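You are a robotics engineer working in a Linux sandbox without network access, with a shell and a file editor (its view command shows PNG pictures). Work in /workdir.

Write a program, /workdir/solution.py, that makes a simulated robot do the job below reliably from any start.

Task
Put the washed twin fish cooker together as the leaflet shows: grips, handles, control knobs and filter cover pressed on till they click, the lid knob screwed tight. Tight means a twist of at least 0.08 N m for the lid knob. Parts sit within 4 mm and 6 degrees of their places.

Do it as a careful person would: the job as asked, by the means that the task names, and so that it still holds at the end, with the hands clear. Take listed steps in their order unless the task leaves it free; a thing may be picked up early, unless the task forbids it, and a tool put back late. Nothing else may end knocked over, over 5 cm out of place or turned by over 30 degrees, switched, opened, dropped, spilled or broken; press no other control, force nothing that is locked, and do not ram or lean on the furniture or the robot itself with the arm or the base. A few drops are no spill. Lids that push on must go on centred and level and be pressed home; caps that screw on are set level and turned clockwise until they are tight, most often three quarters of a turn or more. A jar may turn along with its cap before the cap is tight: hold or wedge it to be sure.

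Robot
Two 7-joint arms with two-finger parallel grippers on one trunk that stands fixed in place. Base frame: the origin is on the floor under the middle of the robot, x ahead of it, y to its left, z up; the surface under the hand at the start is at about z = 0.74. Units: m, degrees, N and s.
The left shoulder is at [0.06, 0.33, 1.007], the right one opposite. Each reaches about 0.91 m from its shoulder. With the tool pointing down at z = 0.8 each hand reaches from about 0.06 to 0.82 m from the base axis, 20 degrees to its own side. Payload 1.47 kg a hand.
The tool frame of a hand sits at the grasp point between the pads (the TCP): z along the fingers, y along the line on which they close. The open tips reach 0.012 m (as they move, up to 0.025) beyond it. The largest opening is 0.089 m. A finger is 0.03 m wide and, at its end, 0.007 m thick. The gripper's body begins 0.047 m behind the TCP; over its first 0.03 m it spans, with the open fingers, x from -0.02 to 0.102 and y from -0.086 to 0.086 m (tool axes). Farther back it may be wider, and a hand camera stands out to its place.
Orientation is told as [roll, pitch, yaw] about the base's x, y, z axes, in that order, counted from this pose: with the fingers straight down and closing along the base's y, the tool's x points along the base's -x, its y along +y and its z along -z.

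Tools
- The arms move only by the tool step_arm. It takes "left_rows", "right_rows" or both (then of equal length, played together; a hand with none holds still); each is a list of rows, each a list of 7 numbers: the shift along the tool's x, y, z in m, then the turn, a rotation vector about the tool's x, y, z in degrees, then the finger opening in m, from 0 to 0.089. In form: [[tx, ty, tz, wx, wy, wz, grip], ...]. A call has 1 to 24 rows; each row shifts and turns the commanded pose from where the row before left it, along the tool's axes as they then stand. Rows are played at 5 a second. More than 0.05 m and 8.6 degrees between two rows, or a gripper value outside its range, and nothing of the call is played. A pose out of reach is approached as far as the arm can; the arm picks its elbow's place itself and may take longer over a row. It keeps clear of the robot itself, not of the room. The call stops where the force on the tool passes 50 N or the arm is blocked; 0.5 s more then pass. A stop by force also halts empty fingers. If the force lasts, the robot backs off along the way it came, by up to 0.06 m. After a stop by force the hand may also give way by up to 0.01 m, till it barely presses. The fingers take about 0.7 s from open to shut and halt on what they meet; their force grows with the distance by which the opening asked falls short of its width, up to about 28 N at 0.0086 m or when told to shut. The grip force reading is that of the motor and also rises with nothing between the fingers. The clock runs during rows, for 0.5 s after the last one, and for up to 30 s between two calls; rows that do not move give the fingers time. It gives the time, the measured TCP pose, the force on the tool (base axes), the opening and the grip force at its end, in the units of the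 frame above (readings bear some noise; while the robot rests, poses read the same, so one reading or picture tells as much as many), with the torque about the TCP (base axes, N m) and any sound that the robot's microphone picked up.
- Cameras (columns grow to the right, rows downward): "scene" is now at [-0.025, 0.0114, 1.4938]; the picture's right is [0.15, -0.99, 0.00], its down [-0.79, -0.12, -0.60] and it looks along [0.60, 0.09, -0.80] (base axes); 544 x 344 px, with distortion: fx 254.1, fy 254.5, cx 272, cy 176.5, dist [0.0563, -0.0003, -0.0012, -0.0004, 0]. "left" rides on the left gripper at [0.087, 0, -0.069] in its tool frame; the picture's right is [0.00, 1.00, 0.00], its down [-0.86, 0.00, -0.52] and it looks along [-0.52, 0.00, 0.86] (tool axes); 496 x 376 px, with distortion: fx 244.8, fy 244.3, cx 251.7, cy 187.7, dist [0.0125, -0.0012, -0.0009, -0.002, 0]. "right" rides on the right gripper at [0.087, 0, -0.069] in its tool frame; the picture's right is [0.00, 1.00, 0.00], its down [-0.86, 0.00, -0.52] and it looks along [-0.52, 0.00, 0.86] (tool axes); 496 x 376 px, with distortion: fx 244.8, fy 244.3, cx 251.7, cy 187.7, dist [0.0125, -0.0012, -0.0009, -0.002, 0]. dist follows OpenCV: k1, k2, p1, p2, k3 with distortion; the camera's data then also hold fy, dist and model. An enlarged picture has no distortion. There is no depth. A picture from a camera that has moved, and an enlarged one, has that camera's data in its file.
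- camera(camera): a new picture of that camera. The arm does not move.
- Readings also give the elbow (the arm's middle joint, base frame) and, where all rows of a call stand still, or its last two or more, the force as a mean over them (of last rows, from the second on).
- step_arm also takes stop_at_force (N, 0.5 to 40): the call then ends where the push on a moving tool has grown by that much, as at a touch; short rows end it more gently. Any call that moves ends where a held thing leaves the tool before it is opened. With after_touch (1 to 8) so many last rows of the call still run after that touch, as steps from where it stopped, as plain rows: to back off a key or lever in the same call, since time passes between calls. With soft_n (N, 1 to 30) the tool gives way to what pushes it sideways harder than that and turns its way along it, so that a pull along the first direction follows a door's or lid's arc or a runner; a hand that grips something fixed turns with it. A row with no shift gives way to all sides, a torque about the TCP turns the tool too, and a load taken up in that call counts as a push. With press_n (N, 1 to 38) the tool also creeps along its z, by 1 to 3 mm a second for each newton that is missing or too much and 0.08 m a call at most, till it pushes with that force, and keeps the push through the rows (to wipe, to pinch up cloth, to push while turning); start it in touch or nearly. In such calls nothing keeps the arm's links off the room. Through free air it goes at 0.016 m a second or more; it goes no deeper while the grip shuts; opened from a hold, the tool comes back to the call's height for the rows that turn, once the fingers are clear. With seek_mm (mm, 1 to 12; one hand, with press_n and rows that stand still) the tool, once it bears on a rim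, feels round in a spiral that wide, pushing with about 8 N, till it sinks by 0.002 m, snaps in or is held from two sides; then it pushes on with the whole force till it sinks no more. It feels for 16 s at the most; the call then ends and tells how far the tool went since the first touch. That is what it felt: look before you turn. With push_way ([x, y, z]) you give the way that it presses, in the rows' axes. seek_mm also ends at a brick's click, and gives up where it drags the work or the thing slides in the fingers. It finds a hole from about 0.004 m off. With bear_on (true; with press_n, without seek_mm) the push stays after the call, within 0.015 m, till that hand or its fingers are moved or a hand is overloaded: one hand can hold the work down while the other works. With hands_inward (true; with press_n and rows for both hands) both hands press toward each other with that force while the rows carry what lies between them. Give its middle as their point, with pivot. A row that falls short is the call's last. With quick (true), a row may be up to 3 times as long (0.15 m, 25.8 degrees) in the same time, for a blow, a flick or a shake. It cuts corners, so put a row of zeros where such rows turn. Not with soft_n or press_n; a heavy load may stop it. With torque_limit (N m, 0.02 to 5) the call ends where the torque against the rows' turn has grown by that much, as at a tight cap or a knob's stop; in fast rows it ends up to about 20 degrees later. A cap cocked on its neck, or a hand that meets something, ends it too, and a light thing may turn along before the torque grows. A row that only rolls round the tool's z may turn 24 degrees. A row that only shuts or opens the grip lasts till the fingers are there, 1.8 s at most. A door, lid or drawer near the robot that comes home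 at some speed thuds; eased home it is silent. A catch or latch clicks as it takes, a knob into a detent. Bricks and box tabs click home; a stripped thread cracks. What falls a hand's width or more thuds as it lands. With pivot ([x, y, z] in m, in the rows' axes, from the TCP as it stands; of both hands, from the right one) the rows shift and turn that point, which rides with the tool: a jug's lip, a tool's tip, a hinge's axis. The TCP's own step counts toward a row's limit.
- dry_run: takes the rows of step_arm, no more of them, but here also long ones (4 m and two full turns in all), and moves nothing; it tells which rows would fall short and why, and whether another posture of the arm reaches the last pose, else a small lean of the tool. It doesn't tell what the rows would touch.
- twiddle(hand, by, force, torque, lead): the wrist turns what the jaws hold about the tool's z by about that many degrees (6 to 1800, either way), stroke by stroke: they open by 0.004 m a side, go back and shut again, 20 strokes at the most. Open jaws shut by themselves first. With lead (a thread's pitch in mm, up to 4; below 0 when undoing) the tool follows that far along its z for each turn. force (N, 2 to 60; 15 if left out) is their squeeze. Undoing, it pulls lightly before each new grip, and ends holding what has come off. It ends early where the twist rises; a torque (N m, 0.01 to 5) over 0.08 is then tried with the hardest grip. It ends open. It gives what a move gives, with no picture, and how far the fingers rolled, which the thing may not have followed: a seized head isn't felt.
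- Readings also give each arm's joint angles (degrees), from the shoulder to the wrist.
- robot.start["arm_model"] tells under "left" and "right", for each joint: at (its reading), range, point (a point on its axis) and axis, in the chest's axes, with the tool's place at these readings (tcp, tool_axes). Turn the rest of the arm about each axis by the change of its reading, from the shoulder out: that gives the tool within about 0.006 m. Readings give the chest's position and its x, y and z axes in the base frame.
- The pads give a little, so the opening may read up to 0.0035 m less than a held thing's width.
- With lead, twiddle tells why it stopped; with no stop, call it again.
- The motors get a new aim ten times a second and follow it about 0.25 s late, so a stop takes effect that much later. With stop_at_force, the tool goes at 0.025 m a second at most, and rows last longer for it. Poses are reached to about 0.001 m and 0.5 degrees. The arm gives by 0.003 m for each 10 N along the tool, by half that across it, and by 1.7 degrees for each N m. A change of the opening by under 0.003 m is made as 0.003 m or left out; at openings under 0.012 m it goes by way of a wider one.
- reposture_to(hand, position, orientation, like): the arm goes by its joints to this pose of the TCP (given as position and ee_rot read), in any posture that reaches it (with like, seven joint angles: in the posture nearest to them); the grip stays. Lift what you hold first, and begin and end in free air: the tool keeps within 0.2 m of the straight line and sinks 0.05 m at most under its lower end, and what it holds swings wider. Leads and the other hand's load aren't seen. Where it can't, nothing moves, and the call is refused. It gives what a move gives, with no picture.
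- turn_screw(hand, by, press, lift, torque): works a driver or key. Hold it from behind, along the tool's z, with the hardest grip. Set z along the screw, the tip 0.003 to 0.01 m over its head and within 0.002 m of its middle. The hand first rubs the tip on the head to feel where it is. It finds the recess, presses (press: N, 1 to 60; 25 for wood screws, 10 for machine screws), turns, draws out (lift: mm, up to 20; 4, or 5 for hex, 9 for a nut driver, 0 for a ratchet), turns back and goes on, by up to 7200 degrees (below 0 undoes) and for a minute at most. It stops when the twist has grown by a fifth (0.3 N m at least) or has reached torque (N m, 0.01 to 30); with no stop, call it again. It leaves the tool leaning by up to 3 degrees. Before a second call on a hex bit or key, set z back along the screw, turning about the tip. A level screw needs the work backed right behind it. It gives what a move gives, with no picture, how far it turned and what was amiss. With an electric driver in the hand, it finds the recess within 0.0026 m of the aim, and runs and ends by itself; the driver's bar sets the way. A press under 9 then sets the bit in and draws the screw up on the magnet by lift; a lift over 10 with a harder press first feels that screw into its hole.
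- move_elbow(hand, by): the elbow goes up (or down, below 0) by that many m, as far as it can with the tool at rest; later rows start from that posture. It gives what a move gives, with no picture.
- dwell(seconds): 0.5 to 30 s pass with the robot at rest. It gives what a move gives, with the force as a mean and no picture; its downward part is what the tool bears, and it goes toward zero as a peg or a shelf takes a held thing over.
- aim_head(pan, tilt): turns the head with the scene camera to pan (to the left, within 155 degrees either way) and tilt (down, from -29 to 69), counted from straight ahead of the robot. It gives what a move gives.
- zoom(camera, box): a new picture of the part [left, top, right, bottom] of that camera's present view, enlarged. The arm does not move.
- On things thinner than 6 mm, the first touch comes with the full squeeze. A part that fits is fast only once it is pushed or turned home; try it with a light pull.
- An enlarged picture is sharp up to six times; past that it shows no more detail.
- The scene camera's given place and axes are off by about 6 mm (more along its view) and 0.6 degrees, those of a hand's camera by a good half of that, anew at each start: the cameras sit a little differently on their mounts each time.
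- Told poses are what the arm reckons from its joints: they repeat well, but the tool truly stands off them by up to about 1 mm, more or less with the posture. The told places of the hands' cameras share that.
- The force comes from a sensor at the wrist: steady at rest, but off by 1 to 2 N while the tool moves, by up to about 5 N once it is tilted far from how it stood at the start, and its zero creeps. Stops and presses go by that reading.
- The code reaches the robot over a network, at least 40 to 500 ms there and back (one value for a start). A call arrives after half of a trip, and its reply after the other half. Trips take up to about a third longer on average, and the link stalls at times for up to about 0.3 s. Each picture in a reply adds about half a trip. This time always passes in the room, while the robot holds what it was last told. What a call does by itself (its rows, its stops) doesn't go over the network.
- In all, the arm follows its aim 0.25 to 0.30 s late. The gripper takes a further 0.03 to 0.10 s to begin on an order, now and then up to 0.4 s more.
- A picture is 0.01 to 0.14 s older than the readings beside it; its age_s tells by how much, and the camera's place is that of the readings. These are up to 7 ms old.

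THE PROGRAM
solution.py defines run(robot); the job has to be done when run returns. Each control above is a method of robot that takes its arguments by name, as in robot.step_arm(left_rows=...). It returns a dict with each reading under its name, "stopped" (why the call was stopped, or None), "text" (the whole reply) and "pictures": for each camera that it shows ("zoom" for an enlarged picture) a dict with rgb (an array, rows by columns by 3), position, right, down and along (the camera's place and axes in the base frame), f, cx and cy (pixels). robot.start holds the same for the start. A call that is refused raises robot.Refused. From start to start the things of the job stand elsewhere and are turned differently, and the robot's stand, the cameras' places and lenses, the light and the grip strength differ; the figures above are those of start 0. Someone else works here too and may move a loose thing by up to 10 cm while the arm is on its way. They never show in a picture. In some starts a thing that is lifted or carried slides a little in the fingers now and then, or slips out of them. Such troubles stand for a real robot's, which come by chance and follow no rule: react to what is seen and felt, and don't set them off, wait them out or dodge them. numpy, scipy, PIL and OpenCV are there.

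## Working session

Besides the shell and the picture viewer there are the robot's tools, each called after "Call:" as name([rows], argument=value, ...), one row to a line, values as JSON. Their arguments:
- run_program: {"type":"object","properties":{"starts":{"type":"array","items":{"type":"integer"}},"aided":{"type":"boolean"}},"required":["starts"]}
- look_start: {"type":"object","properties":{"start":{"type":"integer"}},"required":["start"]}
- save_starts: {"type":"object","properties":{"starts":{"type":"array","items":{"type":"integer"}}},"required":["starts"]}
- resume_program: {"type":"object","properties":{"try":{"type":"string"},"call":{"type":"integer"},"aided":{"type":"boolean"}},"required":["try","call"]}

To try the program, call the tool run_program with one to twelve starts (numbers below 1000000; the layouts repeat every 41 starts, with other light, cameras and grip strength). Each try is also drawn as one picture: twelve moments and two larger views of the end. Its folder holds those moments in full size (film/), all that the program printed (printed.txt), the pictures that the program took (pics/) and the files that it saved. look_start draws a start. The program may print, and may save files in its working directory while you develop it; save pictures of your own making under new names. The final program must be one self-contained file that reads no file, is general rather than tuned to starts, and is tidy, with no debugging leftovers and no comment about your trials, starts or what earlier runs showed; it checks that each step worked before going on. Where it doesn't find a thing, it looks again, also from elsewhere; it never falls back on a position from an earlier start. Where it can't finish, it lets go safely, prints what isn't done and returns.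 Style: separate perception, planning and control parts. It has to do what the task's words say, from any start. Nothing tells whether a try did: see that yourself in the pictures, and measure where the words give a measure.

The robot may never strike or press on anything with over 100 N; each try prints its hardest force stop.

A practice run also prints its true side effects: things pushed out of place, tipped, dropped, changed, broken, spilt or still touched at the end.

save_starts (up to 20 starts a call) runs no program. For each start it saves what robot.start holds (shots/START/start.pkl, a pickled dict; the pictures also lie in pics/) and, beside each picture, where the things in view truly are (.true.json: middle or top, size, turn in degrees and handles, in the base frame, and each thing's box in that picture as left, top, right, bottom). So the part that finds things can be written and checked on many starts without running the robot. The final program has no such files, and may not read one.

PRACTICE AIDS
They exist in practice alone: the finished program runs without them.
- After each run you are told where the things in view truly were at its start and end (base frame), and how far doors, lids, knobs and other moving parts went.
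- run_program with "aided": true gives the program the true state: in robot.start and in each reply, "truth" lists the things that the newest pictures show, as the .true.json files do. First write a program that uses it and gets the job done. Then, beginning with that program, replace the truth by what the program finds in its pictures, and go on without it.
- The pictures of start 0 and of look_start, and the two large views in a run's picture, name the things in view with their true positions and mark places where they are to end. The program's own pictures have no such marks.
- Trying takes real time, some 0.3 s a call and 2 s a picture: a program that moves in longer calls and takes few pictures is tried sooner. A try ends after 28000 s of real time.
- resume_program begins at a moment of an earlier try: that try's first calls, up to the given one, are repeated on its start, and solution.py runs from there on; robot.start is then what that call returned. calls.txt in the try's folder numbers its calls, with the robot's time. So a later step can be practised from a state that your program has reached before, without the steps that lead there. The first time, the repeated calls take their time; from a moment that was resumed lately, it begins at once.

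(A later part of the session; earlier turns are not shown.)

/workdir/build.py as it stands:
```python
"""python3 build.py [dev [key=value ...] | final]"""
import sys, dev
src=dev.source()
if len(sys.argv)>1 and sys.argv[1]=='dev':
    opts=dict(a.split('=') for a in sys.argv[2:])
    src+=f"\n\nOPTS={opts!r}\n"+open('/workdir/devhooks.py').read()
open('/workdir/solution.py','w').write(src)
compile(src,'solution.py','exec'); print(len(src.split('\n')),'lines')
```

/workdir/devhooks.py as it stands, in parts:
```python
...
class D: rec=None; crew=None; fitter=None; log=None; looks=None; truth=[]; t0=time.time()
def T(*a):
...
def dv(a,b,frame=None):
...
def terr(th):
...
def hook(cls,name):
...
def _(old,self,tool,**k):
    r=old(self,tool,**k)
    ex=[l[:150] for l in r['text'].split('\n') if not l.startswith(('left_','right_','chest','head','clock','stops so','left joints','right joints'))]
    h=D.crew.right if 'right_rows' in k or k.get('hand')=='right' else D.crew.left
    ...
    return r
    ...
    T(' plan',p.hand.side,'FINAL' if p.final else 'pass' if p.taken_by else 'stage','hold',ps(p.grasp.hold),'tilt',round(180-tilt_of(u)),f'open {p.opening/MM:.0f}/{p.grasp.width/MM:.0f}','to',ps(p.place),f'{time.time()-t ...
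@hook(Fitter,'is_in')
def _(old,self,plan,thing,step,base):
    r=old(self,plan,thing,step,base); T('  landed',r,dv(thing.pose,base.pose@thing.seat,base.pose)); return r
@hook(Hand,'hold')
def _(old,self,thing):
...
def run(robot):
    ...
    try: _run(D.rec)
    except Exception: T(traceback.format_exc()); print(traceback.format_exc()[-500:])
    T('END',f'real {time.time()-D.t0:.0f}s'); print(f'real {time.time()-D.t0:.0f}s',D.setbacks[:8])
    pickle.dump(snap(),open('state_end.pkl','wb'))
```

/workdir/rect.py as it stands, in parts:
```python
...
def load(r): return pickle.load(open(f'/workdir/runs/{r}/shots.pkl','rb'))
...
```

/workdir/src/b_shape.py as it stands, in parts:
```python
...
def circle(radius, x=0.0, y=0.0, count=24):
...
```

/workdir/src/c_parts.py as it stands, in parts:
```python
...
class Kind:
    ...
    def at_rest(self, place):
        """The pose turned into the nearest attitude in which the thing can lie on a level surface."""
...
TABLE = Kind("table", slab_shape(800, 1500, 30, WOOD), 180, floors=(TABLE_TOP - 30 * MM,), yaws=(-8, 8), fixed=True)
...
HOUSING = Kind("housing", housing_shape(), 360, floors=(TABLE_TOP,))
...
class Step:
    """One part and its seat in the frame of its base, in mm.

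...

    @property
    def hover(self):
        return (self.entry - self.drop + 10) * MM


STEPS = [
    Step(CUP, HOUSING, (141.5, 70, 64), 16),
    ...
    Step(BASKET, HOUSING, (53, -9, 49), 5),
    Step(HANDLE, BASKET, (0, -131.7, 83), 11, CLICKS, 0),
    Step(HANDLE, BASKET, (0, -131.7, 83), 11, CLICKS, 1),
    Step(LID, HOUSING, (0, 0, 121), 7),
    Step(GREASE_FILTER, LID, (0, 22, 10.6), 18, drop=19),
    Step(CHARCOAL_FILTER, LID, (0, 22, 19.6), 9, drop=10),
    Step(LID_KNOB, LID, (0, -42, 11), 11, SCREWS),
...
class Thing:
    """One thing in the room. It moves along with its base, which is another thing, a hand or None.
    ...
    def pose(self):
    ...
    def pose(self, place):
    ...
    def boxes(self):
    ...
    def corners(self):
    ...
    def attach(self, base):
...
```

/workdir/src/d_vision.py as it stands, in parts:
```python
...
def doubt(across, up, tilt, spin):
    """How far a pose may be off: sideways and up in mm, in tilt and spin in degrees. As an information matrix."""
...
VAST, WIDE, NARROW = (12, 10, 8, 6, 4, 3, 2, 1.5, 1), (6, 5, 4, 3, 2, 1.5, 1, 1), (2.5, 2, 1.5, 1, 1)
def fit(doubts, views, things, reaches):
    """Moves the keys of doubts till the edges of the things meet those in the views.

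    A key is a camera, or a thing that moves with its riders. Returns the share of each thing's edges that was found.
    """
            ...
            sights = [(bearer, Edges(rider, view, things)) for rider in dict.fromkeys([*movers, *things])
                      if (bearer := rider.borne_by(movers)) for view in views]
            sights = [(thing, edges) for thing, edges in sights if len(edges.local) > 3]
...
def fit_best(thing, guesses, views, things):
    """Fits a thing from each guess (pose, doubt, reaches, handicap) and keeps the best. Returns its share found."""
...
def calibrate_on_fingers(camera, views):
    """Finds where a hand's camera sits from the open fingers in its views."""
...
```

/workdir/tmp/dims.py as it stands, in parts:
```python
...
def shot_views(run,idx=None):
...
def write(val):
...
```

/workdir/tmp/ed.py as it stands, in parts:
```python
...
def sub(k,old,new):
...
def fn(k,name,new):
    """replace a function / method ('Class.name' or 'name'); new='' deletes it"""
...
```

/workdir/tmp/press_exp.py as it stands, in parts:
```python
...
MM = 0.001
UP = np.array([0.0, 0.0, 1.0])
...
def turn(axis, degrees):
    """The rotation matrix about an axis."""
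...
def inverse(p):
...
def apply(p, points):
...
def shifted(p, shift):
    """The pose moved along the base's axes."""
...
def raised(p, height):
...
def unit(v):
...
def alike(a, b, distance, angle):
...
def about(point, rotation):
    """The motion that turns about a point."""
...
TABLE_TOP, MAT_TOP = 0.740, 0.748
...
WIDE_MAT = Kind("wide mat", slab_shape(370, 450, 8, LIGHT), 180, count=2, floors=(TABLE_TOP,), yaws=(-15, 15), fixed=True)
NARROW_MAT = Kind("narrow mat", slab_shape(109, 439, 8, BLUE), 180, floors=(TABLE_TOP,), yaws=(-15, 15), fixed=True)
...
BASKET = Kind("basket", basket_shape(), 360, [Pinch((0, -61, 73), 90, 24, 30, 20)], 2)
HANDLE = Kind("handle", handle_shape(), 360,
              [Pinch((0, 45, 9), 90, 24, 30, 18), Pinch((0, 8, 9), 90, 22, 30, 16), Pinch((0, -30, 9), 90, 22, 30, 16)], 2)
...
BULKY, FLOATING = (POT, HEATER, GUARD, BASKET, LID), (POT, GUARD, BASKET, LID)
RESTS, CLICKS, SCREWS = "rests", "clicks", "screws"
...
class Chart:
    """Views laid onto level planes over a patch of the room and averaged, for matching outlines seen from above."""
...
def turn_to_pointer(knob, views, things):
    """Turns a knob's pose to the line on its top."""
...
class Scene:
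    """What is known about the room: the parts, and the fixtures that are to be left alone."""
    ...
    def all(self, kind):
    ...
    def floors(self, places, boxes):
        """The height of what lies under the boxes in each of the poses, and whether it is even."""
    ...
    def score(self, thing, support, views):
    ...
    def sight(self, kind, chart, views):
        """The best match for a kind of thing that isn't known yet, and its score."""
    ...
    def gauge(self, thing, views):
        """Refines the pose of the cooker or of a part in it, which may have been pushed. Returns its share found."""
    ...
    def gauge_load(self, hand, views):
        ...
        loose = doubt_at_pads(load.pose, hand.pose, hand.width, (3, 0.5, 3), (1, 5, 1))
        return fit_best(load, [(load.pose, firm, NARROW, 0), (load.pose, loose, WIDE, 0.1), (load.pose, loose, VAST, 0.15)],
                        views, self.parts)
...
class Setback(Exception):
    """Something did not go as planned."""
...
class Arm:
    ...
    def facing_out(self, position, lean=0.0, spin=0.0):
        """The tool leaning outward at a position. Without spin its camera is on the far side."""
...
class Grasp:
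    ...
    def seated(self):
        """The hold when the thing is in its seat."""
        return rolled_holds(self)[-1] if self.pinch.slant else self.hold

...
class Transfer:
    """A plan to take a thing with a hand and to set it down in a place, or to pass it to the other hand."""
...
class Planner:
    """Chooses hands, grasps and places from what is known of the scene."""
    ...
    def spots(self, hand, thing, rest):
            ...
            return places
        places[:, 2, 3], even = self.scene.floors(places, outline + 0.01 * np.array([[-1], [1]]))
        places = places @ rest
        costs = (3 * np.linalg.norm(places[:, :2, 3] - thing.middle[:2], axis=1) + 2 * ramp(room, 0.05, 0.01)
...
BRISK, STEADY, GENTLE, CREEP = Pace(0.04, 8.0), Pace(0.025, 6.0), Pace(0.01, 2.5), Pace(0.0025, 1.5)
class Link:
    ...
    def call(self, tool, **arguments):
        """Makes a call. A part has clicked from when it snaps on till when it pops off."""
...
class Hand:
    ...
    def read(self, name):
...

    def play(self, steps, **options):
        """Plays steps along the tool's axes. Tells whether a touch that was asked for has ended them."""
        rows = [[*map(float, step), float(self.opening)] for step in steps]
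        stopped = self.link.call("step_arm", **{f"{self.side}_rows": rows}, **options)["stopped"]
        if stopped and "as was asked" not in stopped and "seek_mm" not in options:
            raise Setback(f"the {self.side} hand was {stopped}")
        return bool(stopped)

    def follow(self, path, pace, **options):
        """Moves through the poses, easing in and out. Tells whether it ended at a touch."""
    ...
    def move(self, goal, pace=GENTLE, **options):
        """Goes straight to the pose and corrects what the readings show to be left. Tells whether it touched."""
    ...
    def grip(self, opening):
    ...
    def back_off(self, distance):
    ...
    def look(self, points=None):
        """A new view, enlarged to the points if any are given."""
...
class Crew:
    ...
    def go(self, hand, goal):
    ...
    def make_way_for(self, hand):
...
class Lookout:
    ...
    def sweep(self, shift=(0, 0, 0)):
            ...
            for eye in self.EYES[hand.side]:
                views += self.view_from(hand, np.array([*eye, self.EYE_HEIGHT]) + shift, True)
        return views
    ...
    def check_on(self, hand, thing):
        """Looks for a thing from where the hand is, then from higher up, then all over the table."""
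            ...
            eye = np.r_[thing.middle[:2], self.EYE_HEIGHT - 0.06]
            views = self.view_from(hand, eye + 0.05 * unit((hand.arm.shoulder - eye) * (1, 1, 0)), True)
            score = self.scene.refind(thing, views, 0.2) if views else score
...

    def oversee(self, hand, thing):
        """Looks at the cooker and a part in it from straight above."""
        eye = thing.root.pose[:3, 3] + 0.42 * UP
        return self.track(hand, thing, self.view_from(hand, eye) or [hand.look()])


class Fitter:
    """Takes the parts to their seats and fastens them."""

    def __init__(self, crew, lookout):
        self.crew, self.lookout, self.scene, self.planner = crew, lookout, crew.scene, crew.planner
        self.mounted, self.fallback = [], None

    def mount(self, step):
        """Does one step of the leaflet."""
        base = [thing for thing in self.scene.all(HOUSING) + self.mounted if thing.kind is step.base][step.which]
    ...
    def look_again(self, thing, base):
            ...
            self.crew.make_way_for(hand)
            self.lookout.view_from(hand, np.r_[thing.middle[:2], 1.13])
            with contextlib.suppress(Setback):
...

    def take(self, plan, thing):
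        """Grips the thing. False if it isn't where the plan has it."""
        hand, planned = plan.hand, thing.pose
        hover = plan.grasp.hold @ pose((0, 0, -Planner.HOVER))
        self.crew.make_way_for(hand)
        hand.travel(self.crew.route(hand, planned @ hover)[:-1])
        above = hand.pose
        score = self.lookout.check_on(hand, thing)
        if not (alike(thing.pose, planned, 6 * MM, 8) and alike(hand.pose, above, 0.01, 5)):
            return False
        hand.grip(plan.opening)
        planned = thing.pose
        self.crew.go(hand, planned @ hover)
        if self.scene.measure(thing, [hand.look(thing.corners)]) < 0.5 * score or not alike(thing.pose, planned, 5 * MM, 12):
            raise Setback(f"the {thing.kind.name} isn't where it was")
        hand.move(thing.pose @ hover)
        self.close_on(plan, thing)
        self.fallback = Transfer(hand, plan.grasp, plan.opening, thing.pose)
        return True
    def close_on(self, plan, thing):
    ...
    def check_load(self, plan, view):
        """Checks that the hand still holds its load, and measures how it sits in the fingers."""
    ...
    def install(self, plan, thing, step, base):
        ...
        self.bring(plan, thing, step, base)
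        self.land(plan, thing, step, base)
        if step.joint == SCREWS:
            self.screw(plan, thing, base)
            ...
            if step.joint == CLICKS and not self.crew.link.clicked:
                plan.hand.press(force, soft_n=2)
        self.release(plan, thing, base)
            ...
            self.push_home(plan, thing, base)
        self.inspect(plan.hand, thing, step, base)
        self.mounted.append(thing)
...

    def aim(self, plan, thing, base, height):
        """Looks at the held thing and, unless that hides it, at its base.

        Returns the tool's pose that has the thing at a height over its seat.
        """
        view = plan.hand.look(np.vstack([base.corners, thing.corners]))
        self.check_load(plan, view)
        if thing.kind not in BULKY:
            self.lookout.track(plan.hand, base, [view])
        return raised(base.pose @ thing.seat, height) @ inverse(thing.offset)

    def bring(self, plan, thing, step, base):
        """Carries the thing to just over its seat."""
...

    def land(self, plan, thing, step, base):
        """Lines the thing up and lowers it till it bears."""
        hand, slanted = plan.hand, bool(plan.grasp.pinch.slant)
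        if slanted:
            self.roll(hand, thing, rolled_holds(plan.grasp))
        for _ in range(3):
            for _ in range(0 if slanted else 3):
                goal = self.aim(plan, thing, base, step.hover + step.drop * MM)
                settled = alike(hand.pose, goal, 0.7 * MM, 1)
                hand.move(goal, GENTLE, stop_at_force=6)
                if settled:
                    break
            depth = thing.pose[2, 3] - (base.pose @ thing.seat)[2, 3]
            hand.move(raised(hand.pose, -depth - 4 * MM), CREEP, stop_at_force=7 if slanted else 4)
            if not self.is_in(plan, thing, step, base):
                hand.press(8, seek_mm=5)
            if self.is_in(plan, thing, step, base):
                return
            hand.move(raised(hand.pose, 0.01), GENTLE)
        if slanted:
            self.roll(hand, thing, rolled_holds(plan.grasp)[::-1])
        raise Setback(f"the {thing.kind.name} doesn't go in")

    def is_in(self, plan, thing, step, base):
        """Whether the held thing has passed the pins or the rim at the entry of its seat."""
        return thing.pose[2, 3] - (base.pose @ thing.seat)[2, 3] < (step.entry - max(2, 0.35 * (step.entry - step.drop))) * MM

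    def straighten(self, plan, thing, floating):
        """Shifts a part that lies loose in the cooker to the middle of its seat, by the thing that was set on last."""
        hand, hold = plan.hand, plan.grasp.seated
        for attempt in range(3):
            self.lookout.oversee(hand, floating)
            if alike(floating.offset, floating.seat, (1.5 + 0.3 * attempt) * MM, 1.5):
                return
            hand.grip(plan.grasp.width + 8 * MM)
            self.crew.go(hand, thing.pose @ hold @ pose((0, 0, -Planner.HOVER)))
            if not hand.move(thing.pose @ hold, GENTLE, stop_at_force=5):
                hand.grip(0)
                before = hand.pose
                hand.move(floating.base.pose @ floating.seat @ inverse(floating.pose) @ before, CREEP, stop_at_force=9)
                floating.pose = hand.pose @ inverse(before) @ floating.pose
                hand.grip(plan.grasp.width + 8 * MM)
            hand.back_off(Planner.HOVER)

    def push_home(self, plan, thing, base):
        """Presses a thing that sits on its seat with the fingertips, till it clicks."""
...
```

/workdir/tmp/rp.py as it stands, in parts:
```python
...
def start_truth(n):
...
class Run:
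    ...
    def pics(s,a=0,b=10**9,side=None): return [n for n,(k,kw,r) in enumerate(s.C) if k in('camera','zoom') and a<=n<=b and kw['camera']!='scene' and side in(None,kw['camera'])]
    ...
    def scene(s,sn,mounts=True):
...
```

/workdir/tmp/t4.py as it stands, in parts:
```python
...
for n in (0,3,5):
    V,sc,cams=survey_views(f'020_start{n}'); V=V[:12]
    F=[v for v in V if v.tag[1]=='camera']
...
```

```bash
cd /workdir/tmp; cat > e3.py <<'E'
from ed import *
# ---- models
sub('c',"""    Step(HANDLE, BASKET, (0, -131.7, 83), 11, CLICKS, 0),
    Step(HANDLE, BASKET, (0, -131.7, 83), 11, CLICKS, 1),""","""    Step(HANDLE, BASKET, (0, -133, 83), 11, CLICKS, 0),
    Step(HANDLE, BASKET, (0, -133, 83), 11, CLICKS, 1),""")
sub('c',"""(0, 22, 10.6), 18, drop=19),""","""(0, 22, 10.6), 18.3, drop=15.4),""")
sub('c',"""(0, 22, 19.6), 9, drop=10),""","""(0, 22, 19.6), 9.3, drop=6.4),""")
fn('c','Thing.borne_by','''
    def borne_by(self, things, firmly=False):
        """The first of the things that is this one or bears it, if any. A floating part isn't borne firmly."""
        if self in things:
            return self
        if isinstance(self.base, Thing) and not (firmly and self.kind in FLOATING):
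            return self.base.borne_by(things, firmly)
        return None
''')
sub('d',"if (bearer := rider.borne_by(movers)) for view","if (bearer := rider.borne_by(movers, True)) for view")
sub('d',"a thing that moves with its riders.","a thing that moves with what is fixed to it.")
# ---- scene
fn('e','Scene.floors','''
    def mat_depths(self, points):
        """How far inside the rim of a mat the points lie. Off the mats that is negative."""
        depths = [(mat.boxes[0, 1, :2] - np.abs(apply(inverse(mat.pose), points)[..., :2])).min(-1)
                  for mat in self.all(WIDE_MAT) + self.all(NARROW_MAT)]
        return np.max(depths + [np.full(points.shape[:-1], -1.0)], 0)
''')
fn('e','Scene.measure','''
    def lies(self, thing):
        """The ways in which a thing may lie where it is, on a mat, off it or on its rim: (pose, doubt, handicap)."""
        def grounded(place, floor):
            return raised(place, floor - apply(place, corners(thing.boxes))[..., 2].min())

        level, middle = thing.kind.at_rest(thing.pose), thing.middle
        points = apply(level, corners(thing.boxes).reshape(-1, 3))
        depths = self.mat_depths(points[points[:, 2] < points[:, 2].min() + 4 * MM])
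        result = [(grounded(level, MAT_TOP), doubt(4, 0.2, 0.1, 6), 0.3 * (depths.max() < -5 * MM)),
                  (grounded(level, TABLE_TOP), doubt(4, 0.2, 0.1, 6), 0.3 * (depths.max() > 5 * MM))]
        if depths.max() > -5 * MM and self.mat_depths(middle) < 5 * MM:
            inward = self.mat_depths(middle + MM * np.eye(3)) - self.mat_depths(middle)
            lean = min(np.degrees(np.arctan2(MAT_TOP - TABLE_TOP, -depths.min())), 30)
            result += [(grounded(place, TABLE_TOP), doubt(4, 0.7, 0.4 * lean, 6), 0.06)
                       for place in (thing.pose, about(middle, turn(np.cross(inward, UP), lean)) @ level)]
        return result

    def measure(self, thing, views, reaches=WIDE):
        """Refines the pose of a loose thing. Returns how well it matches the views."""
        free = doubt(4, 3, np.degrees(0.005 / np.ptp(thing.boxes[..., :2])), 6)
        fit({thing: free}, views, self.parts, reaches)
        guesses = [(place, its_doubt, reaches, handicap) for place, its_doubt, handicap in self.lies(thing)]
        share = fit_best(thing, guesses + [(thing.pose, free, NARROW, 0.35)], views, self.parts)
        if thing.kind.pointer and thing.pose[2, 2] > 0.5:
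            turn_to_pointer(thing, views, self.parts)
            share = fit({thing: doubt(1, 0.2, 0.1, 0.1)}, views, self.parts, NARROW)[thing]
        return self.score(thing, share, views)
''')
sub('e',"(load.pose, loose, WIDE, 0.1), (load.pose, loose, VAST, 0.15)],","(load.pose, loose, WIDE, 0.2), (load.pose, loose, VAST, 0.25)],")
# ---- planner
sub('g',"""        places[:, 2, 3], even = self.scene.floors(places, outline + 0.01 * np.array([[-1], [1]]))
""","""        depths = self.scene.mat_depths(np.linspace(feet[free, ::2], feet[free, ::2][:, (1, 3, 0, 2)], 6))
        even = (depths.min((0, 2)) > 0.01) | (depths.max((0, 2)) < -0.01)
        places[:, 2, 3] = np.where(depths.max((0, 2)) > 0, MAT_TOP, TABLE_TOP)
""")
fn('g','rolled_holds','''
def about_flange(grasp, angle):
    """A turn about the edge of the flange that a slanted pinch holds, which lowers the far side."""
    side = np.sign(grasp.pinch.centre[1])
    return about(np.array([0, side * 103, 98]) * MM, turn((1, 0, 0), side * angle))


def rolled_holds(grasp):
    """The holds that the tool passes through as it rolls a slanted pinch upright."""
    return np.array([about_flange(grasp, angle) @ grasp.hold for angle in np.linspace(0, abs(grasp.pinch.slant), 6)])
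''')
# ---- control
fn('h','Hand.play','''
    def play(self, steps, **options):
        """Plays steps along the tool's axes. Tells whether a touch that was asked for has ended them."""
        rows = [[*map(float, step), float(self.opening)] for step in steps]
        stopped = self.link.call("step_arm", **{f"{self.side}_rows": rows}, **options)["stopped"]
        if stopped and not (options and "force" in stopped or "seek_mm" in options):
            raise Setback(f"the {self.side} hand was {stopped}")
        return bool(stopped)
''')
fn('h','Hand.press','''
    def press(self, force, lean=0.3, **options):
        """Pushes down with the force and eases off again. A lean toward the shoulder makes up for the arm's give."""
        way = unit(lean * unit((self.arm.shoulder - self.pose[:3, 3]) * (1, 1, 0)) - UP) @ self.pose[:3, :3]
        self.play([np.zeros(6)] * 6, press_n=force, push_way=way.tolist(), **options)
        self.play([np.zeros(6)] * 6, press_n=1, push_way=way.tolist())
''')
# ---- job
fn('i','Lookout.view_from','''
    def put_eye(self, hand, eye):
        """Takes the hand's camera to a point, looking straight down. Tells whether it can get there."""
        tool = hand.arm.facing_out(eye, 28)
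        try:
            self.crew.go(hand, shifted(tool, eye - apply(tool, hand.camera.pose[:3, 3])))
        except Setback:
            return False
        return True

    def view_from(self, hand, eye):
        """A whole and an enlarged view straight down from a point, if the hand's camera can get there."""
        middle = eye * (1, 1, 0) + TABLE_TOP * UP + 0.19 * np.array([(1, 0, 0), (-1, 0, 0)])
        return [hand.look(), hand.look(middle)] if self.put_eye(hand, eye) else []
''')
sub('i',"np.array([*eye, self.EYE_HEIGHT]) + shift, True)","np.array([*eye, self.EYE_HEIGHT]) + shift)")
sub('i',"(hand.arm.shoulder - eye) * (1, 1, 0)), True)","(hand.arm.shoulder - eye) * (1, 1, 0)))")
fn('i','Lookout.track','')
fn('i','Lookout.oversee','''
    def oversee(self, hand, thing):
        """Measures the cooker from above, and in it a part and what bears that. Returns its share of edges found."""
        cooker, *parts = thing.stack
        self.put_eye(hand, cooker.pose[:3, 3] + 0.42 * UP)
        views = [hand.look(cooker.corners)]
        share = self.scene.gauge(cooker, views)
        if share < 0.22:
            share = self.check_on(hand, cooker)
        if parts and thing.kind not in BULKY:
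            views.append(hand.look(thing.corners))
        for part in parts:
            share = self.scene.gauge(part, views)
        return share
''')
fn('c','Thing.root','''
    @property
    def stack(self):
        """The things that bear this one, from the lowest on, and itself."""
        return (self.base.stack if isinstance(self.base, Thing) else []) + [self]
''')
sub('i',"self.lookout.view_from(hand, np.r_[thing.middle[:2], 1.13])","self.lookout.put_eye(hand, np.r_[thing.middle[:2], 1.13])")
fn('i','Fitter.take','''
    def take(self, plan, thing):
        """Grips the thing. False if it isn't where the plan has it."""
        hand, planned = plan.hand, thing.pose
        hover = plan.grasp.hold @ pose((0, 0, -Planner.HOVER))
        self.crew.make_way_for(hand)
        hand.grip(plan.opening)
        self.crew.go(hand, planned @ hover)
        self.lookout.check_on(hand, thing)
        if not (alike(thing.pose, planned, 5 * MM, 8) and alike(hand.pose, planned @ hover, 0.01, 5)):
            return False
        hand.move(thing.pose @ hover)
        self.close_on(plan, thing)
        self.fallback = Transfer(hand, plan.grasp, plan.opening, thing.pose)
        if plan.grasp.pinch.slant:
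            thing.pose = thing.pose @ about_flange(plan.grasp, self.SAG)
        return True
''')
sub('i','''    """Takes the parts to their seats and fastens them."""
''','''    """Takes the parts to their seats and fastens them."""

    SAG = 2
    PROBES = np.vstack([np.zeros((2, 2)), circle(1.4, count=6)[[0, 3, 1, 4, 2, 5]]]) * MM
''')
sub('i',"plan.hand.press(force, soft_n=2)","plan.hand.press(force)")
sub('i',"                hand.press(force, soft_n=2)","                hand.press(force)")
sub('i',"""        self.land(plan, thing, step, base)
        if step.joint""","""        (self.sink if plan.grasp.pinch.slant else self.land)(plan, thing, step, base)
        if step.joint""")
sub('i',"self.inspect(plan.hand, thing, step, base)","self.inspect(plan.hand, thing, step)")
fn('i','Fitter.aim','''
    def aim(self, plan, thing, base, height):
        """Looks at the held thing and, unless that hides it, at its base.

        Returns the tool's pose that has the thing at a height over its seat.
        """
        view = plan.hand.look(np.vstack([base.corners, thing.corners]))
        self.check_load(plan, view)
        if thing.kind not in BULKY and self.scene.gauge(base, [view]) < 0.15:
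            raise Setback(f"the {base.kind.name} isn't where it was")
        return raised(base.pose @ thing.seat, height) @ inverse(thing.offset)
''')
fn('i','Fitter.roll','')
fn('i','Fitter.land','''
    def land(self, plan, thing, step, base):
        """Lines the thing up and lowers it into its seat. A floating base would follow a search, so it is probed."""
        hand, firm = plan.hand, base.kind not in FLOATING
        for probe in self.PROBES[:4] if firm else self.PROBES:
            for _ in range(3):
                goal = shifted(self.aim(plan, thing, base, step.hover + step.drop * MM), (*probe, 0))
                settled = alike(hand.pose, goal, 1.5 * MM, 1)
                hand.move(goal, GENTLE, stop_at_force=6)
                if settled:
                    break
            if self.lower(hand, thing, step, base, 4, firm):
                return
        raise Setback(f"the {thing.kind.name} doesn't go in")

    def sink(self, plan, thing, step, base):
        """Rolls a slanted pinch upright, with the thing partly in its base, and lowers it the rest of the way."""
        hand, place = plan.hand, thing.pose
        holds = place @ rolled_holds(plan.grasp)
        hand.follow(holds, GENTLE)
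        thing.pose = place
        if not any(self.lower(hand, thing, step, base, 7, True) for _ in range(3)):
            hand.follow(holds[::-1], GENTLE)
            thing.pose = place
            raise Setback(f"the {thing.kind.name} doesn't go in")

    def lower(self, hand, thing, step, base, force, search):
        """Lowers the thing till it bears. Unless it has passed the entry of its seat, lifts it again and says so."""
        def height():
            return thing.pose[2, 3] - (base.pose @ thing.seat)[2, 3]

        inside = (step.entry - max(2, 0.35 * (step.entry - step.drop))) * MM
        bears = hand.move(raised(hand.pose, -height() - 5 * MM), CREEP, stop_at_force=force)
        if search and height() > inside:
            hand.press(8, 0, seek_mm=5)
        if bears and height() < inside:
            return True
        hand.move(raised(hand.pose, step.hover + step.drop * MM - height()), GENTLE)
        return False
''')
fn('i','Fitter.is_in','')
fn('i','Fitter.straighten','''
    def straighten(self, plan, thing, floating):
        """Shifts a part that lies loose in the cooker to the middle of its seat, by the thing that was set on last."""
        hand, hold = plan.hand, plan.grasp.seated
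        for slack in (1.5, 1.8, 2.1):
            if alike(floating.offset, floating.seat, slack * MM, 1.5):
                return
            hand.grip(plan.grasp.width + 8 * MM)
            self.crew.go(hand, thing.pose @ hold @ pose((0, 0, -Planner.HOVER)))
            if not hand.move(thing.pose @ hold, GENTLE, stop_at_force=5):
                hand.grip(0)
                before = hand.pose
                hand.move(floating.base.pose @ floating.seat @ inverse(floating.pose) @ before, CREEP, stop_at_force=9)
                floating.pose = hand.pose @ inverse(before) @ floating.pose
                hand.grip(plan.grasp.width + 8 * MM)
            hand.back_off(Planner.HOVER)
            self.lookout.oversee(hand, floating)
''')
fn('i','Fitter.inspect','''
    def inspect(self, hand, thing, step):
        """Checks that the thing that has been let go sits in its seat."""
        thing.offset = thing.seat
        share = self.lookout.oversee(hand, thing)
        if step.joint == RESTS and (share < 0.15 or not alike(thing.offset, thing.seat, 8 * MM, 8)):
            thing.attach(None)
            raise Setback(f"the {thing.kind.name} doesn't sit in its seat")
''')
E
python e3.py; cd ..; grep -n "\.root\|floors(" src/*.py; python - <<'E'
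s=open('/workdir/devhooks.py').read()
old=s[s.index("@hook(Fitter,'is_in')"):s.index("@hook(Hand,'hold')")]
new='''@hook(Fitter,'lower')
def _(old,self,hand,thing,step,base,*a):
    r=old(self,hand,thing,step,base,*a); T('  landed',r,dv(thing.pose,base.pose@thing.seat,base.pose)); return r
'''
s=s.replace(old,new)
s=s.replace("""    r=old(self,tool,**k)
    ex=""","""    if len(D.setbacks)>int(OPTS.get('cap',9)) or time.time()-D.t0>int(OPTS.get('secs',3000)): raise KeyError('dev cap')
    r=old(self,tool,**k)
    ex=""")
s=s.replace("except Exception: T(traceback.format_exc()); print(traceback.format_exc()[-500:])","except Exception: T(traceback.format_exc()); print(traceback.format_exc()[-200:])")
open('/workdir/devhooks.py','w').write(s)
E
python build.py dev; cat tmp/plantest.py; cat tmp/both.sh; ls tmp/*.pkl
```

```text
2443 lines
import sys,pickle,time; sys.path.insert(0,'/workdir')
exec(open('/workdir/tmp/load.py').read())
for f in ('f_arm','g_plan'): exec(compile(open(f'/workdir/src/{f}.py').read(),f,'exec'))
FX=pickle.load(open('/workdir/tmp/fixtures.pkl','rb'))
class FH:
    def __init__(s,st,side,sw):
        s.side=side; s.arm=Arm(st,side,sw); s.load=None; s.width=0.089
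        az,r,h,lean=(35,0.5,0.15,20) if side=='left' else (12,0.45,0.55,90)
        s.home=s.arm.facing_out(s.arm.shoulder+turn(UP,az)@(r,0,h),lean)
        s.pose=s.home; s.joints=s.arm.solve(s.home)[0][0]
def make(n,rest=None):
    st=pickle.load(open(f'/workdir/shots/{n}/start.pkl','rb'))
    S=Scene(); tp=FX[n][0][1]; tx,ty=tp[:2,3]; tp=flat(tx,ty,tp[2,3])
    S.fixtures=[Thing(TABLE,tp),Thing(WALL,tp),Thing(WIDE_MAT,flat(tx-.165,ty+.425,.74)),Thing(WIDE_MAT,flat(tx-.165,ty-.42,.74)),Thing(NARROW_MAT,flat(tx+.095,ty-.42,.74)),
        Thing(LEAFLET,flat(tx+0.28,ty-0.35,0.74,-90)@resting(LEAFLET,60))]
    for k,p,t in truth(n):
        th=Thing(k,p); S.parts.append(th)
    for th in S.parts:
        if th.kind is not HOUSING: th.pose=raised(th.pose,S.floors([th.pose],th.boxes)[0][0]-th.pose[2,3])
    if not S.all(COVER):
        for dy in (-0.57,-0.5,-0.43,-0.36):
            c=Thing(COVER,flat(tx+0.1,ty+dy,.748,n*37))
            if min(np.linalg.norm(c.middle-o.middle) for o in S.parts)>0.085: break
        else: c=Thing(COVER,flat(tx+0.2,ty-0.1,.74,0))
        S.parts.append(c)
    if not S.all(WHITE_KNOB): S.parts.append(Thing(WHITE_KNOB,flat(.3,.9,.748,n*37)))
    S.parts.append(Thing(LID_KNOB,flat(tx+0.1+0.07*(n in (11,16)),ty-0.665,.74,n*53)@resting(LID_KNOB,LID_KNOB.rests[n%3] if rest is None else rest)))
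    S.fixtures.append(Thing(STAND,S.all(HEATER)[0].pose))
    return S,[FH(st,'left',(0,15,-15)),FH(st,'right',(20,35,5))]
def descr(plan,thing):
    t=thing.pose@plan.grasp.hold; u=plan.place@plan.grasp.hold
    return f"{plan.hand.side[0]} {'FINAL' if plan.final else 'pass' if plan.taken_by else 'stage'} hold={(plan.grasp.hold[:3,3]/MM).round().tolist()} yaw={round(yaw_of(plan.grasp.hold))} tilt={round(180-tilt_of(t))}/{round(180-tilt_of(u))} open={plan.opening/MM:.0f}/{plan.grasp.width/MM:.0f} from={thing.pose[:2,3].round(2).tolist()} to={plan.place[:2,3].round(2).tolist()}"
def simulate(n,verbose=True,rest=None):
    S,H=make(n,rest); P=Planner(S,H); done=[]; stats=[]
    for step in STEPS:
        base=[t for t in done if t.kind is step.base][step.which] if step.base is not HOUSING else S.all(HOUSING)[0]
        seat=base.pose@pose(np.array(step.seat)*MM)
        thing=min([t for t in S.all(step.part) if t not in done],key=lambda t:np.linalg.norm(t.middle-H[0].arm.shoulder))
        code=''
        for k in range(4):
            t0=time.time()
            try: plan=P.transfer(thing,step,seat,k==0)
            except Setback as e:
                print(n,'  !!',step.part.name,e,thing.pose[:3,3].round(3),round(time.time()-t0,1)); code+='!'; thing.pose=seat; break
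            if verbose: print(f'{step.part.name[:10]:10s}',descr(plan,thing),f'{time.time()-t0:.1f}s')
            h=plan.hand
            r=Router(h.arm,Space(P.bodies(h)),plan.opening).route(h.joints,h.pose,thing.pose@plan.grasp.hold@pose((0,0,-0.045)))
            if not r: print(n,'  no route to',step.part.name)
            thing.pose=plan.place; code+=h.side[0].upper() if plan.final else 'p' if plan.taken_by else h.side[0]
            if plan.final: thing.pose=raised(thing.pose,-step.drop*MM); break
            if plan.taken_by:
                h=P.other(h); t0=time.time(); h.pose=thing.pose@plan.taken_by.hold; h.joints=h.arm.solve(h.pose)[0][0]; thing.attach(h)
                plan=P.standing(h,thing,[(0,plan.taken_by,0.05)],step,P.seatings(thing,step,seat))
                thing.attach(None); h.pose=h.home; h.joints=h.arm.solve(h.home)[0][0]
                if not plan: print(n,'  !! no staging after pass'); thing.pose=seat; break
                if verbose: print('           ',descr(plan,thing),f'{time.time()-t0:.1f}s')
                thing.pose=plan.place; code+=h.side[0]
        thing.attach(base); done.append(thing); stats.append(code)
    print(n,'housing',S.all(HOUSING)[0].pose[:2,3].round(2),round(yaw_of(S.all(HOUSING)[0].pose)),' '.join(stats))
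if __name__=='__main__':
    if 0:
        for k in PARTS[1:]:
            t=time.time(); g=grasps_of(k); b=sorted([x for x in g if x.hold[2,2]<-0.999 or x.pinch.slant],key=lambda x:x.cost)
            print(k.name,len(g),round(time.time()-t,2),[((x.hold[:3,3]/MM).round(1).tolist(),round(x.cost,1)) for x in b[:5:2]])
    for n in sys.argv[1:]: simulate(int(n),len(sys.argv)==2)
cd /workdir; python3 tmp/plantest.py 0 1 2 3 4 5 6 7 8 9 > tmp/o1.txt 2>&1 &
python3 tmp/plantest.py 10 11 12 13 14 15 16 17 18 19 > tmp/o2.txt 2>&1; wait; cat tmp/o1.txt tmp/o2.txt
tmp/cal7.pkl
tmp/fit7.pkl
tmp/fixtures.pkl
tmp/val.pkl
```

```bash
cd /workdir/tmp; cat > h1.py <<'E'
from dims import *
FX=pickle.load(open('fixtures.pkl','rb'))
for n in map(int,sys.argv[1:]):
    try: V,cams=shot_views(f'020_start{n}')
    except Exception as e: print(n,repr(e)[:200]); continue
    V=[v for v in V if v.camera is cams['left']]
    calibrate_on_fingers(cams['left'],[v for v in V if v.whole][:3])
    for v in V: v.place()
    S=Scene(); S.fixtures=[Thing(TABLE,FX[n][0][1])]
    ch=Chart([v for v in V if v.whole],(0.1,-0.65),(1.0,1.05),3*MM); t,s=S.sight(HOUSING,ch,V)
    print(n,len(V),round(s,2),t and terr(t,start_truth(n)))
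E
python h1.py 0 1 2 3 4 > o1.txt 2>&1 & python h1.py 5 6 7 8 9 > o2.txt 2>&1; wait; cat o1.txt o2.txt | tail -20
```

```text
0 FileNotFoundError(2, 'No such file or directory')
1 FileNotFoundError(2, 'No such file or directory')
2 FileNotFoundError(2, 'No such file or directory')
3 FileNotFoundError(2, 'No such file or directory')
4 FileNotFoundError(2, 'No such file or directory')
5 FileNotFoundError(2, 'No such file or directory')
6 FileNotFoundError(2, 'No such file or directory')
7 FileNotFoundError(2, 'No such file or directory')
8 FileNotFoundError(2, 'No such file or directory')
9 FileNotFoundError(2, 'No such file or directory')
```

```bash
cd /workdir/tmp; ls ../runs/020_start0 ../runs/021_start12; cat cal1.py | head -30; head -30 t5.py; cat load.py
```

```text
../runs/020_start0:
calls.pkl
calls.txt
film
film.png
pics
printed.txt
solution.py

../runs/021_start12:
calls.pkl
calls.txt
film
film.png
pics
printed.txt
solution.py
from rp import *
def true_things(n):
    out=[]; seen=[]
    inv={TN.get(k.name,k.name):k for k in PARTS}
    for t in start_truth(n):
        if t['name'] in inv and t['centre'] not in seen and t['tilt']==0:
            seen.append(t['centre']); k=inv[t['name']]; b=k.shape.boxes; c=(b[:,0].min(0)+b[:,1].max(0))/2
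            out.append(Thing(k,flat(*t['centre'][:2],t['foot_top_z'][0],t['yaw'])@pose((-c[0],-c[1],0))))
    return out
if __name__=='__main__':
  for run in sys.argv[1:]:
    R=Run(run); V=[R.view(n) for n in R.pics(0,47 if run.startswith('022') else 999)]
    th=true_things(R.start); cams=list(R.cams.values())
    for rep in range(3):
        t0=time.time(); s=fit({t:doubt(0.4,0.2,0.05,0.1) for t in true_things(R.start)} if 0 else {t:doubt(0.4,0.2,0.05,0.1) for t in th},V,th,WIDE if rep==0 else NARROW,cams)
        print(run,len(V),[dv(c.pose,c.told) for c in cams],f'{time.time()-t0:.1f}s',' '.join(f'{t.kind.name[:4]}{v:.2f}' for t,v in s.items()))
    tr=start_truth(R.start); print(np.round(np.array([terr(t,tr,True)[:4] for t in th]).T,1))
exec(open('/workdir/tmp/load.py').read())
import pickle
for n in range(20):
    st=pickle.load(open(f'/workdir/shots/{n}/start.pkl','rb')); p=st['pictures']['scene']; v=View(p,Camera(p,np.eye(4)),np.eye(4))
    t0=time.time(); ch=Chart([v],(0,-1.0),(1.4,1.4),6*MM); out=[]
    for kind,yaws,d in ((TABLE,np.arange(-6,6.1,0.75),doubt(20,0.1,0.01,1)),(LEAFLET,np.arange(-120,-59,3),doubt(20,0.5,1.5,4))):
        best=None
        for pl in ch.matches(kind,resting(kind,kind.rests[0]),3,yaws):
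            t=Thing(kind,pl); s=fit({t:d},[v],[],(15,12,10,8,6,6))[t]; c=colour_match(t,[v],[])
            if best is None or s*(0.3+0.7*c)>best[0]: best=(s*(0.3+0.7*c),t,s,c)
        t=best[1]; P=t.corners
        out.append(f'{kind.name} x{P[:,0].min():.3f} y{P[:,1].min():.3f} yaw{yaw_of(t.pose):.1f} tilt{tilt_of(t.pose):.0f} s{best[2]:.2f} c{best[3]:.2f}')
    print(n,*out,'%.1fs'%(time.time()-t0))
import sys,time,json,glob; sys.path.insert(0,'/workdir')
import dev, montage
exec(dev.source('e'))
def tool_of(st,h): return pose(st[h+'_position'],Rotation.from_euler('xyz',st[h+'_ee_rot'],degrees=True).as_matrix())@DOWN
NAMES={'fish cooker housing':(HOUSING,(-6.5,-27)),'enamel oil pot':POT,'heater unit':HEATER,'element guard':GUARD,'small fry basket':(BASKET,(0,18)),'drip cup':CUP,'fish cooker lid':LID,'grease filter':GREASE_FILTER,'charcoal filter':CHARCOAL_FILTER,'red heat knob':RED_KNOB,'white timer knob':WHITE_KNOB,'basket handle':HANDLE,'side grip':GRIP,'filter cover':COVER,'lid knob':LID_KNOB}
def truth(n):
    out=[]
    for f in sorted(glob.glob(f'/workdir/shots/{n%41}/pics/*.true.json')):
        for t in json.load(open(f))['things']:
            if t['name'] in NAMES and not any(o[2]['centre']==t['centre'] for o in out):
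                k=NAMES[t['name']]; k,d=k if isinstance(k,tuple) else (k,(0,0))
                out.append((k,flat(*t['centre'][:2],t['foot_top_z'][0],t['yaw'])@pose((d[0]*MM,d[1]*MM,0)),t))
    return out
def survey_views(run):
    C=dev.calls(run); st=C[0][2]; P=st['pictures']
    cams={h:Camera(P[h],tool_of(st,h)) for h in('left','right')}; cams['scene']=Camera(P['scene'],np.eye(4))
    V=[]
    for n,k,r in C:
        if 'left_position' in r: st=r
        if n in('camera','zoom'):
            h=k['camera']; p=list(r['pictures'].values())[0]
            if h=='scene': continue
            T=tool_of(st,h); v=View(p,cams[h],T,[(gripper_boxes(st[h+'_gripper_width'])[:9],T)]); v.tag=(h,n); V.append(v)
    return V,View(P['scene'],cams['scene'],np.eye(4)),cams
def overlay(view,things,scale=1,gamma=0.7,reach=1.0):
    im=((view.rgb[...,::-1]/255.)**gamma*255).astype('u1')
    if scale!=1: im=cv2.resize(im,None,fx=scale,fy=scale,interpolation=cv2.INTER_CUBIC)
    for t in things:
        e=Edges(t,view,things)
        if len(e.local)<1: continue
        pts,g,o,tr=e.measure(reach*MM)
        for p,k in zip(view.project(pts)[0],tr):
            q=(p+0.5)*scale-0.5; cv2.circle(im,(int(q[0]*8),int(q[1]*8)),5,(0,255,0) if k>0.3 else (0,0,255),-1,cv2.LINE_AA,3)
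    return im
```

```bash
cd /workdir/tmp; cat > h1.py <<'E'
from rp import *
FX=pickle.load(open('fixtures.pkl','rb'))
for n in map(int,sys.argv[1:]):
    R=Run(f'020_start{n}'); V=[R.view(k) for k in R.pics(side='left')]
    calibrate_on_fingers(R.cams['left'],[v for v in V if v.whole][:3])
    for v in V: v.place()
    S=Scene(); S.fixtures=[Thing(TABLE,FX[n][0][1])]
    ch=Chart([v for v in V if v.whole],(0.1,-0.65),(1.0,1.05),3*MM); t,s=S.sight(HOUSING,ch,V)
    print(n,len(V),round(s,2),t and terr(t,start_truth(n)))
E
python h1.py 0 1 2 3 4 > o1.txt 2>&1 & python h1.py 5 6 7 8 9 > o2.txt 2>&1; wait; cat o1.txt o2.txt | tail -20
```

```text
0 10 0.54 ERR(-0.0 -0.2 -0.6)y0.4t0/0
1 10 0.55 ERR(-1.5 0.3 -0.4)y0.3t1/0
2 10 0.58 ERR(0.1 -0.8 -1.2)y-0.6t0/0
3 10 0.5 ERR(0.6 -0.1 -0.5)y-0.4t0/0
4 10 0.57 ERR(-1.8 0.6 0.1)y0.2t0/0
5 10 0.48 ERR(1.5 1.1 -1.0)y0.1t0/0
6 10 0.57 ERR(0.3 -1.0 -0.5)y-0.5t0/0
7 10 0.55 ERR(1.0 0.2 -0.7)y-0.0t0/0
8 10 0.56 ERR(-0.1 -2.5 -0.9)y-0.2t0/0
9 10 0.51 ERR(-0.5 -0.2 0.3)y0.3t0/0
```

Call:
run_program(starts=[4,1], aided=true)

```text
start 4: the program ran to its end; ended at 1478 s after 809 calls; force stops 0; side effects: none; picture: runs/027_start4/film.png
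truly, at the start (base frame, m): fish cooker housing middle [0.513, 0.244, 0.802], turned -15.0 degrees; enamel oil pot middle [0.522, 0.864, 0.798], turned -18.0 degrees; heater unit middle [0.509, 0.589, 0.817], turned -82.0 degrees; element guard middle [0.491, -0.369, 0.778], turned -16.0 degrees; small fry basket middle [0.289, -0.048, 0.795], turned 0.0 degrees; small fry basket middle [0.289, -0.268, 0.795], turned 0.0 degrees; drip cup middle [0.281, 0.633, 0.768], turned -80.0 degrees; fish cooker lid middle [0.486, -0.055, 0.763], turned 0.0 degrees; grease filter middle [0.69, -0.13, 0.752], turned 0.0 degrees; charcoal filter middle [0.69, -0.2, 0.752], turned 0.0 degrees; red heat knob middle [0.238, 0.902, 0.756], turned -42.0 degrees; white timer knob middle [0.312, 0.835, 0.756], turned -142.0 degrees; basket handle middle [0.663, -0.013, 0.757], turned 0.0 degrees; side grip middle [0.314, 0.588, 0.76], turned -82.0 degrees; basket handle middle [0.717, -0.013, 0.757], turned 0.0 degrees; side grip middle [0.311, 0.504, 0.76], turned -48.0 degrees
truly, at the end (base frame, m): fish cooker housing middle [0.513, 0.244, 0.802], turned -15.0 degrees; enamel oil pot middle [0.5, 0.219, 0.818], turned -15.0 degrees; heater unit middle [0.512, 0.264, 0.841], turned -15.0 degrees; element guard middle [0.454, -0.254, 0.778], turned 0.0 degrees; small fry basket middle [0.289, -0.048, 0.795], turned 0.0 degrees; small fry basket middle [0.289, -0.268, 0.795], turned 0.0 degrees; drip cup middle [0.656, 0.251, 0.824], turned 165.0 degrees; fish cooker lid middle [0.486, -0.055, 0.763], turned 0.0 degrees; grease filter middle [0.69, -0.13, 0.752], turned 0.0 degrees; charcoal filter middle [0.69, -0.2, 0.752], turned 0.0 degrees; red heat knob middle [0.498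, 0.358, 0.909], turned -16.0 degrees; white timer knob middle [0.572, 0.338, 0.909], turned -15.0 degrees; basket handle middle [0.663, -0.013, 0.757], turned 0.0 degrees; side grip middle [0.631, 0.164, 0.842], turned 165.0 degrees; basket handle middle [0.717, -0.013, 0.757], turned 0.0 degrees; side grip middle [0.36, 0.236, 0.842], turned 165.0 degrees
Stopped: the guard doesn't go in. Not mounted: guard, basket, basket, handle, handle, lid, grease filter, charcoal filter, lid knob, filter cover
real 1567s ["7:the guard doesn't go in", "7:the guard doesn't go in", "7:the guard doesn't go in", "7:the guard doesn't go in", "7:the guard doesn't go in", "7:the guard doesn't go in"]

start 1: the program ran to its end; ended at 802 s after 495 calls; force stops 0; side effects: none; picture: runs/027_start1/film.png
truly, at the start (base frame, m): fish cooker housing middle [0.561, 0.213, 0.802], turned 161.0 degrees; enamel oil pot middle [0.47, 0.771, 0.798], turned 102.0 degrees; heater unit middle [0.489, 0.5, 0.817], turned -90.0 degrees; element guard middle [0.462, -0.407, 0.778], turned 116.0 degrees; small fry basket middle [0.275, -0.1, 0.795], turned 0.0 degrees; small fry basket middle [0.275, -0.32, 0.795], turned 0.0 degrees; drip cup middle [0.291, 0.675, 0.768], turned -76.0 degrees; fish cooker lid middle [0.472, -0.106, 0.763], turned 0.0 degrees; grease filter middle [0.691, -0.176, 0.752], turned -3.0 degrees; charcoal filter middle [0.705, -0.256, 0.752], turned 133.0 degrees; red heat knob middle [0.29, 0.861, 0.753], turned 23.0 degrees; white timer knob middle [0.234, 0.783, 0.754], turned 155.0 degrees; basket handle middle [0.67, -0.058, 0.757], turned -3.0 degrees; side grip middle [0.292, 0.543, 0.76], turned -4.0 degrees; basket handle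 middle [0.721, -0.073, 0.757], turned 176.0 degrees; side grip middle [0.254, 0.429, 0.76], turned -67.0 degrees
truly, at the end (base frame, m): fish cooker housing middle [0.561, 0.213, 0.802], turned 161.0 degrees; enamel oil pot middle [0.573, 0.237, 0.818], turned -19.0 degrees; heater unit middle [0.561, 0.194, 0.841], turned 161.0 degrees; element guard middle [0.462, -0.407, 0.778], turned 116.0 degrees; small fry basket middle [0.275, -0.1, 0.795], turned 0.0 degrees; small fry basket middle [0.275, -0.32, 0.795], turned 0.0 degrees; drip cup middle [0.418, 0.216, 0.824], turned 161.0 degrees; fish cooker lid middle [0.472, -0.106, 0.763], turned 0.0 degrees; grease filter middle [0.691, -0.176, 0.752], turned -3.0 degrees; charcoal filter middle [0.705, -0.256, 0.752], turned 133.0 degrees; red heat knob middle [0.569, 0.1, 0.909], turned 162.0 degrees; white timer knob middle [0.234, 0.783, 0.754], turned 155.0 degrees; basket handle middle [0.67, -0.058, 0.757], turned -3.0 degrees; side grip middle [0.449, 0.301, 0.842], turned -19.0 degrees; basket handle middle [0.721, -0.073, 0.757], turned 176.0 degrees; side grip middle [0.714, 0.211, 0.842], turned -19.0 degrees
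Stopped: the white knob doesn't get to its seat. Not mounted: white knob, guard, basket, basket, handle, handle, lid, grease filter, charcoal filter, lid knob, filter cover
real 948s ["6:the white knob doesn't get to its seat"]
```

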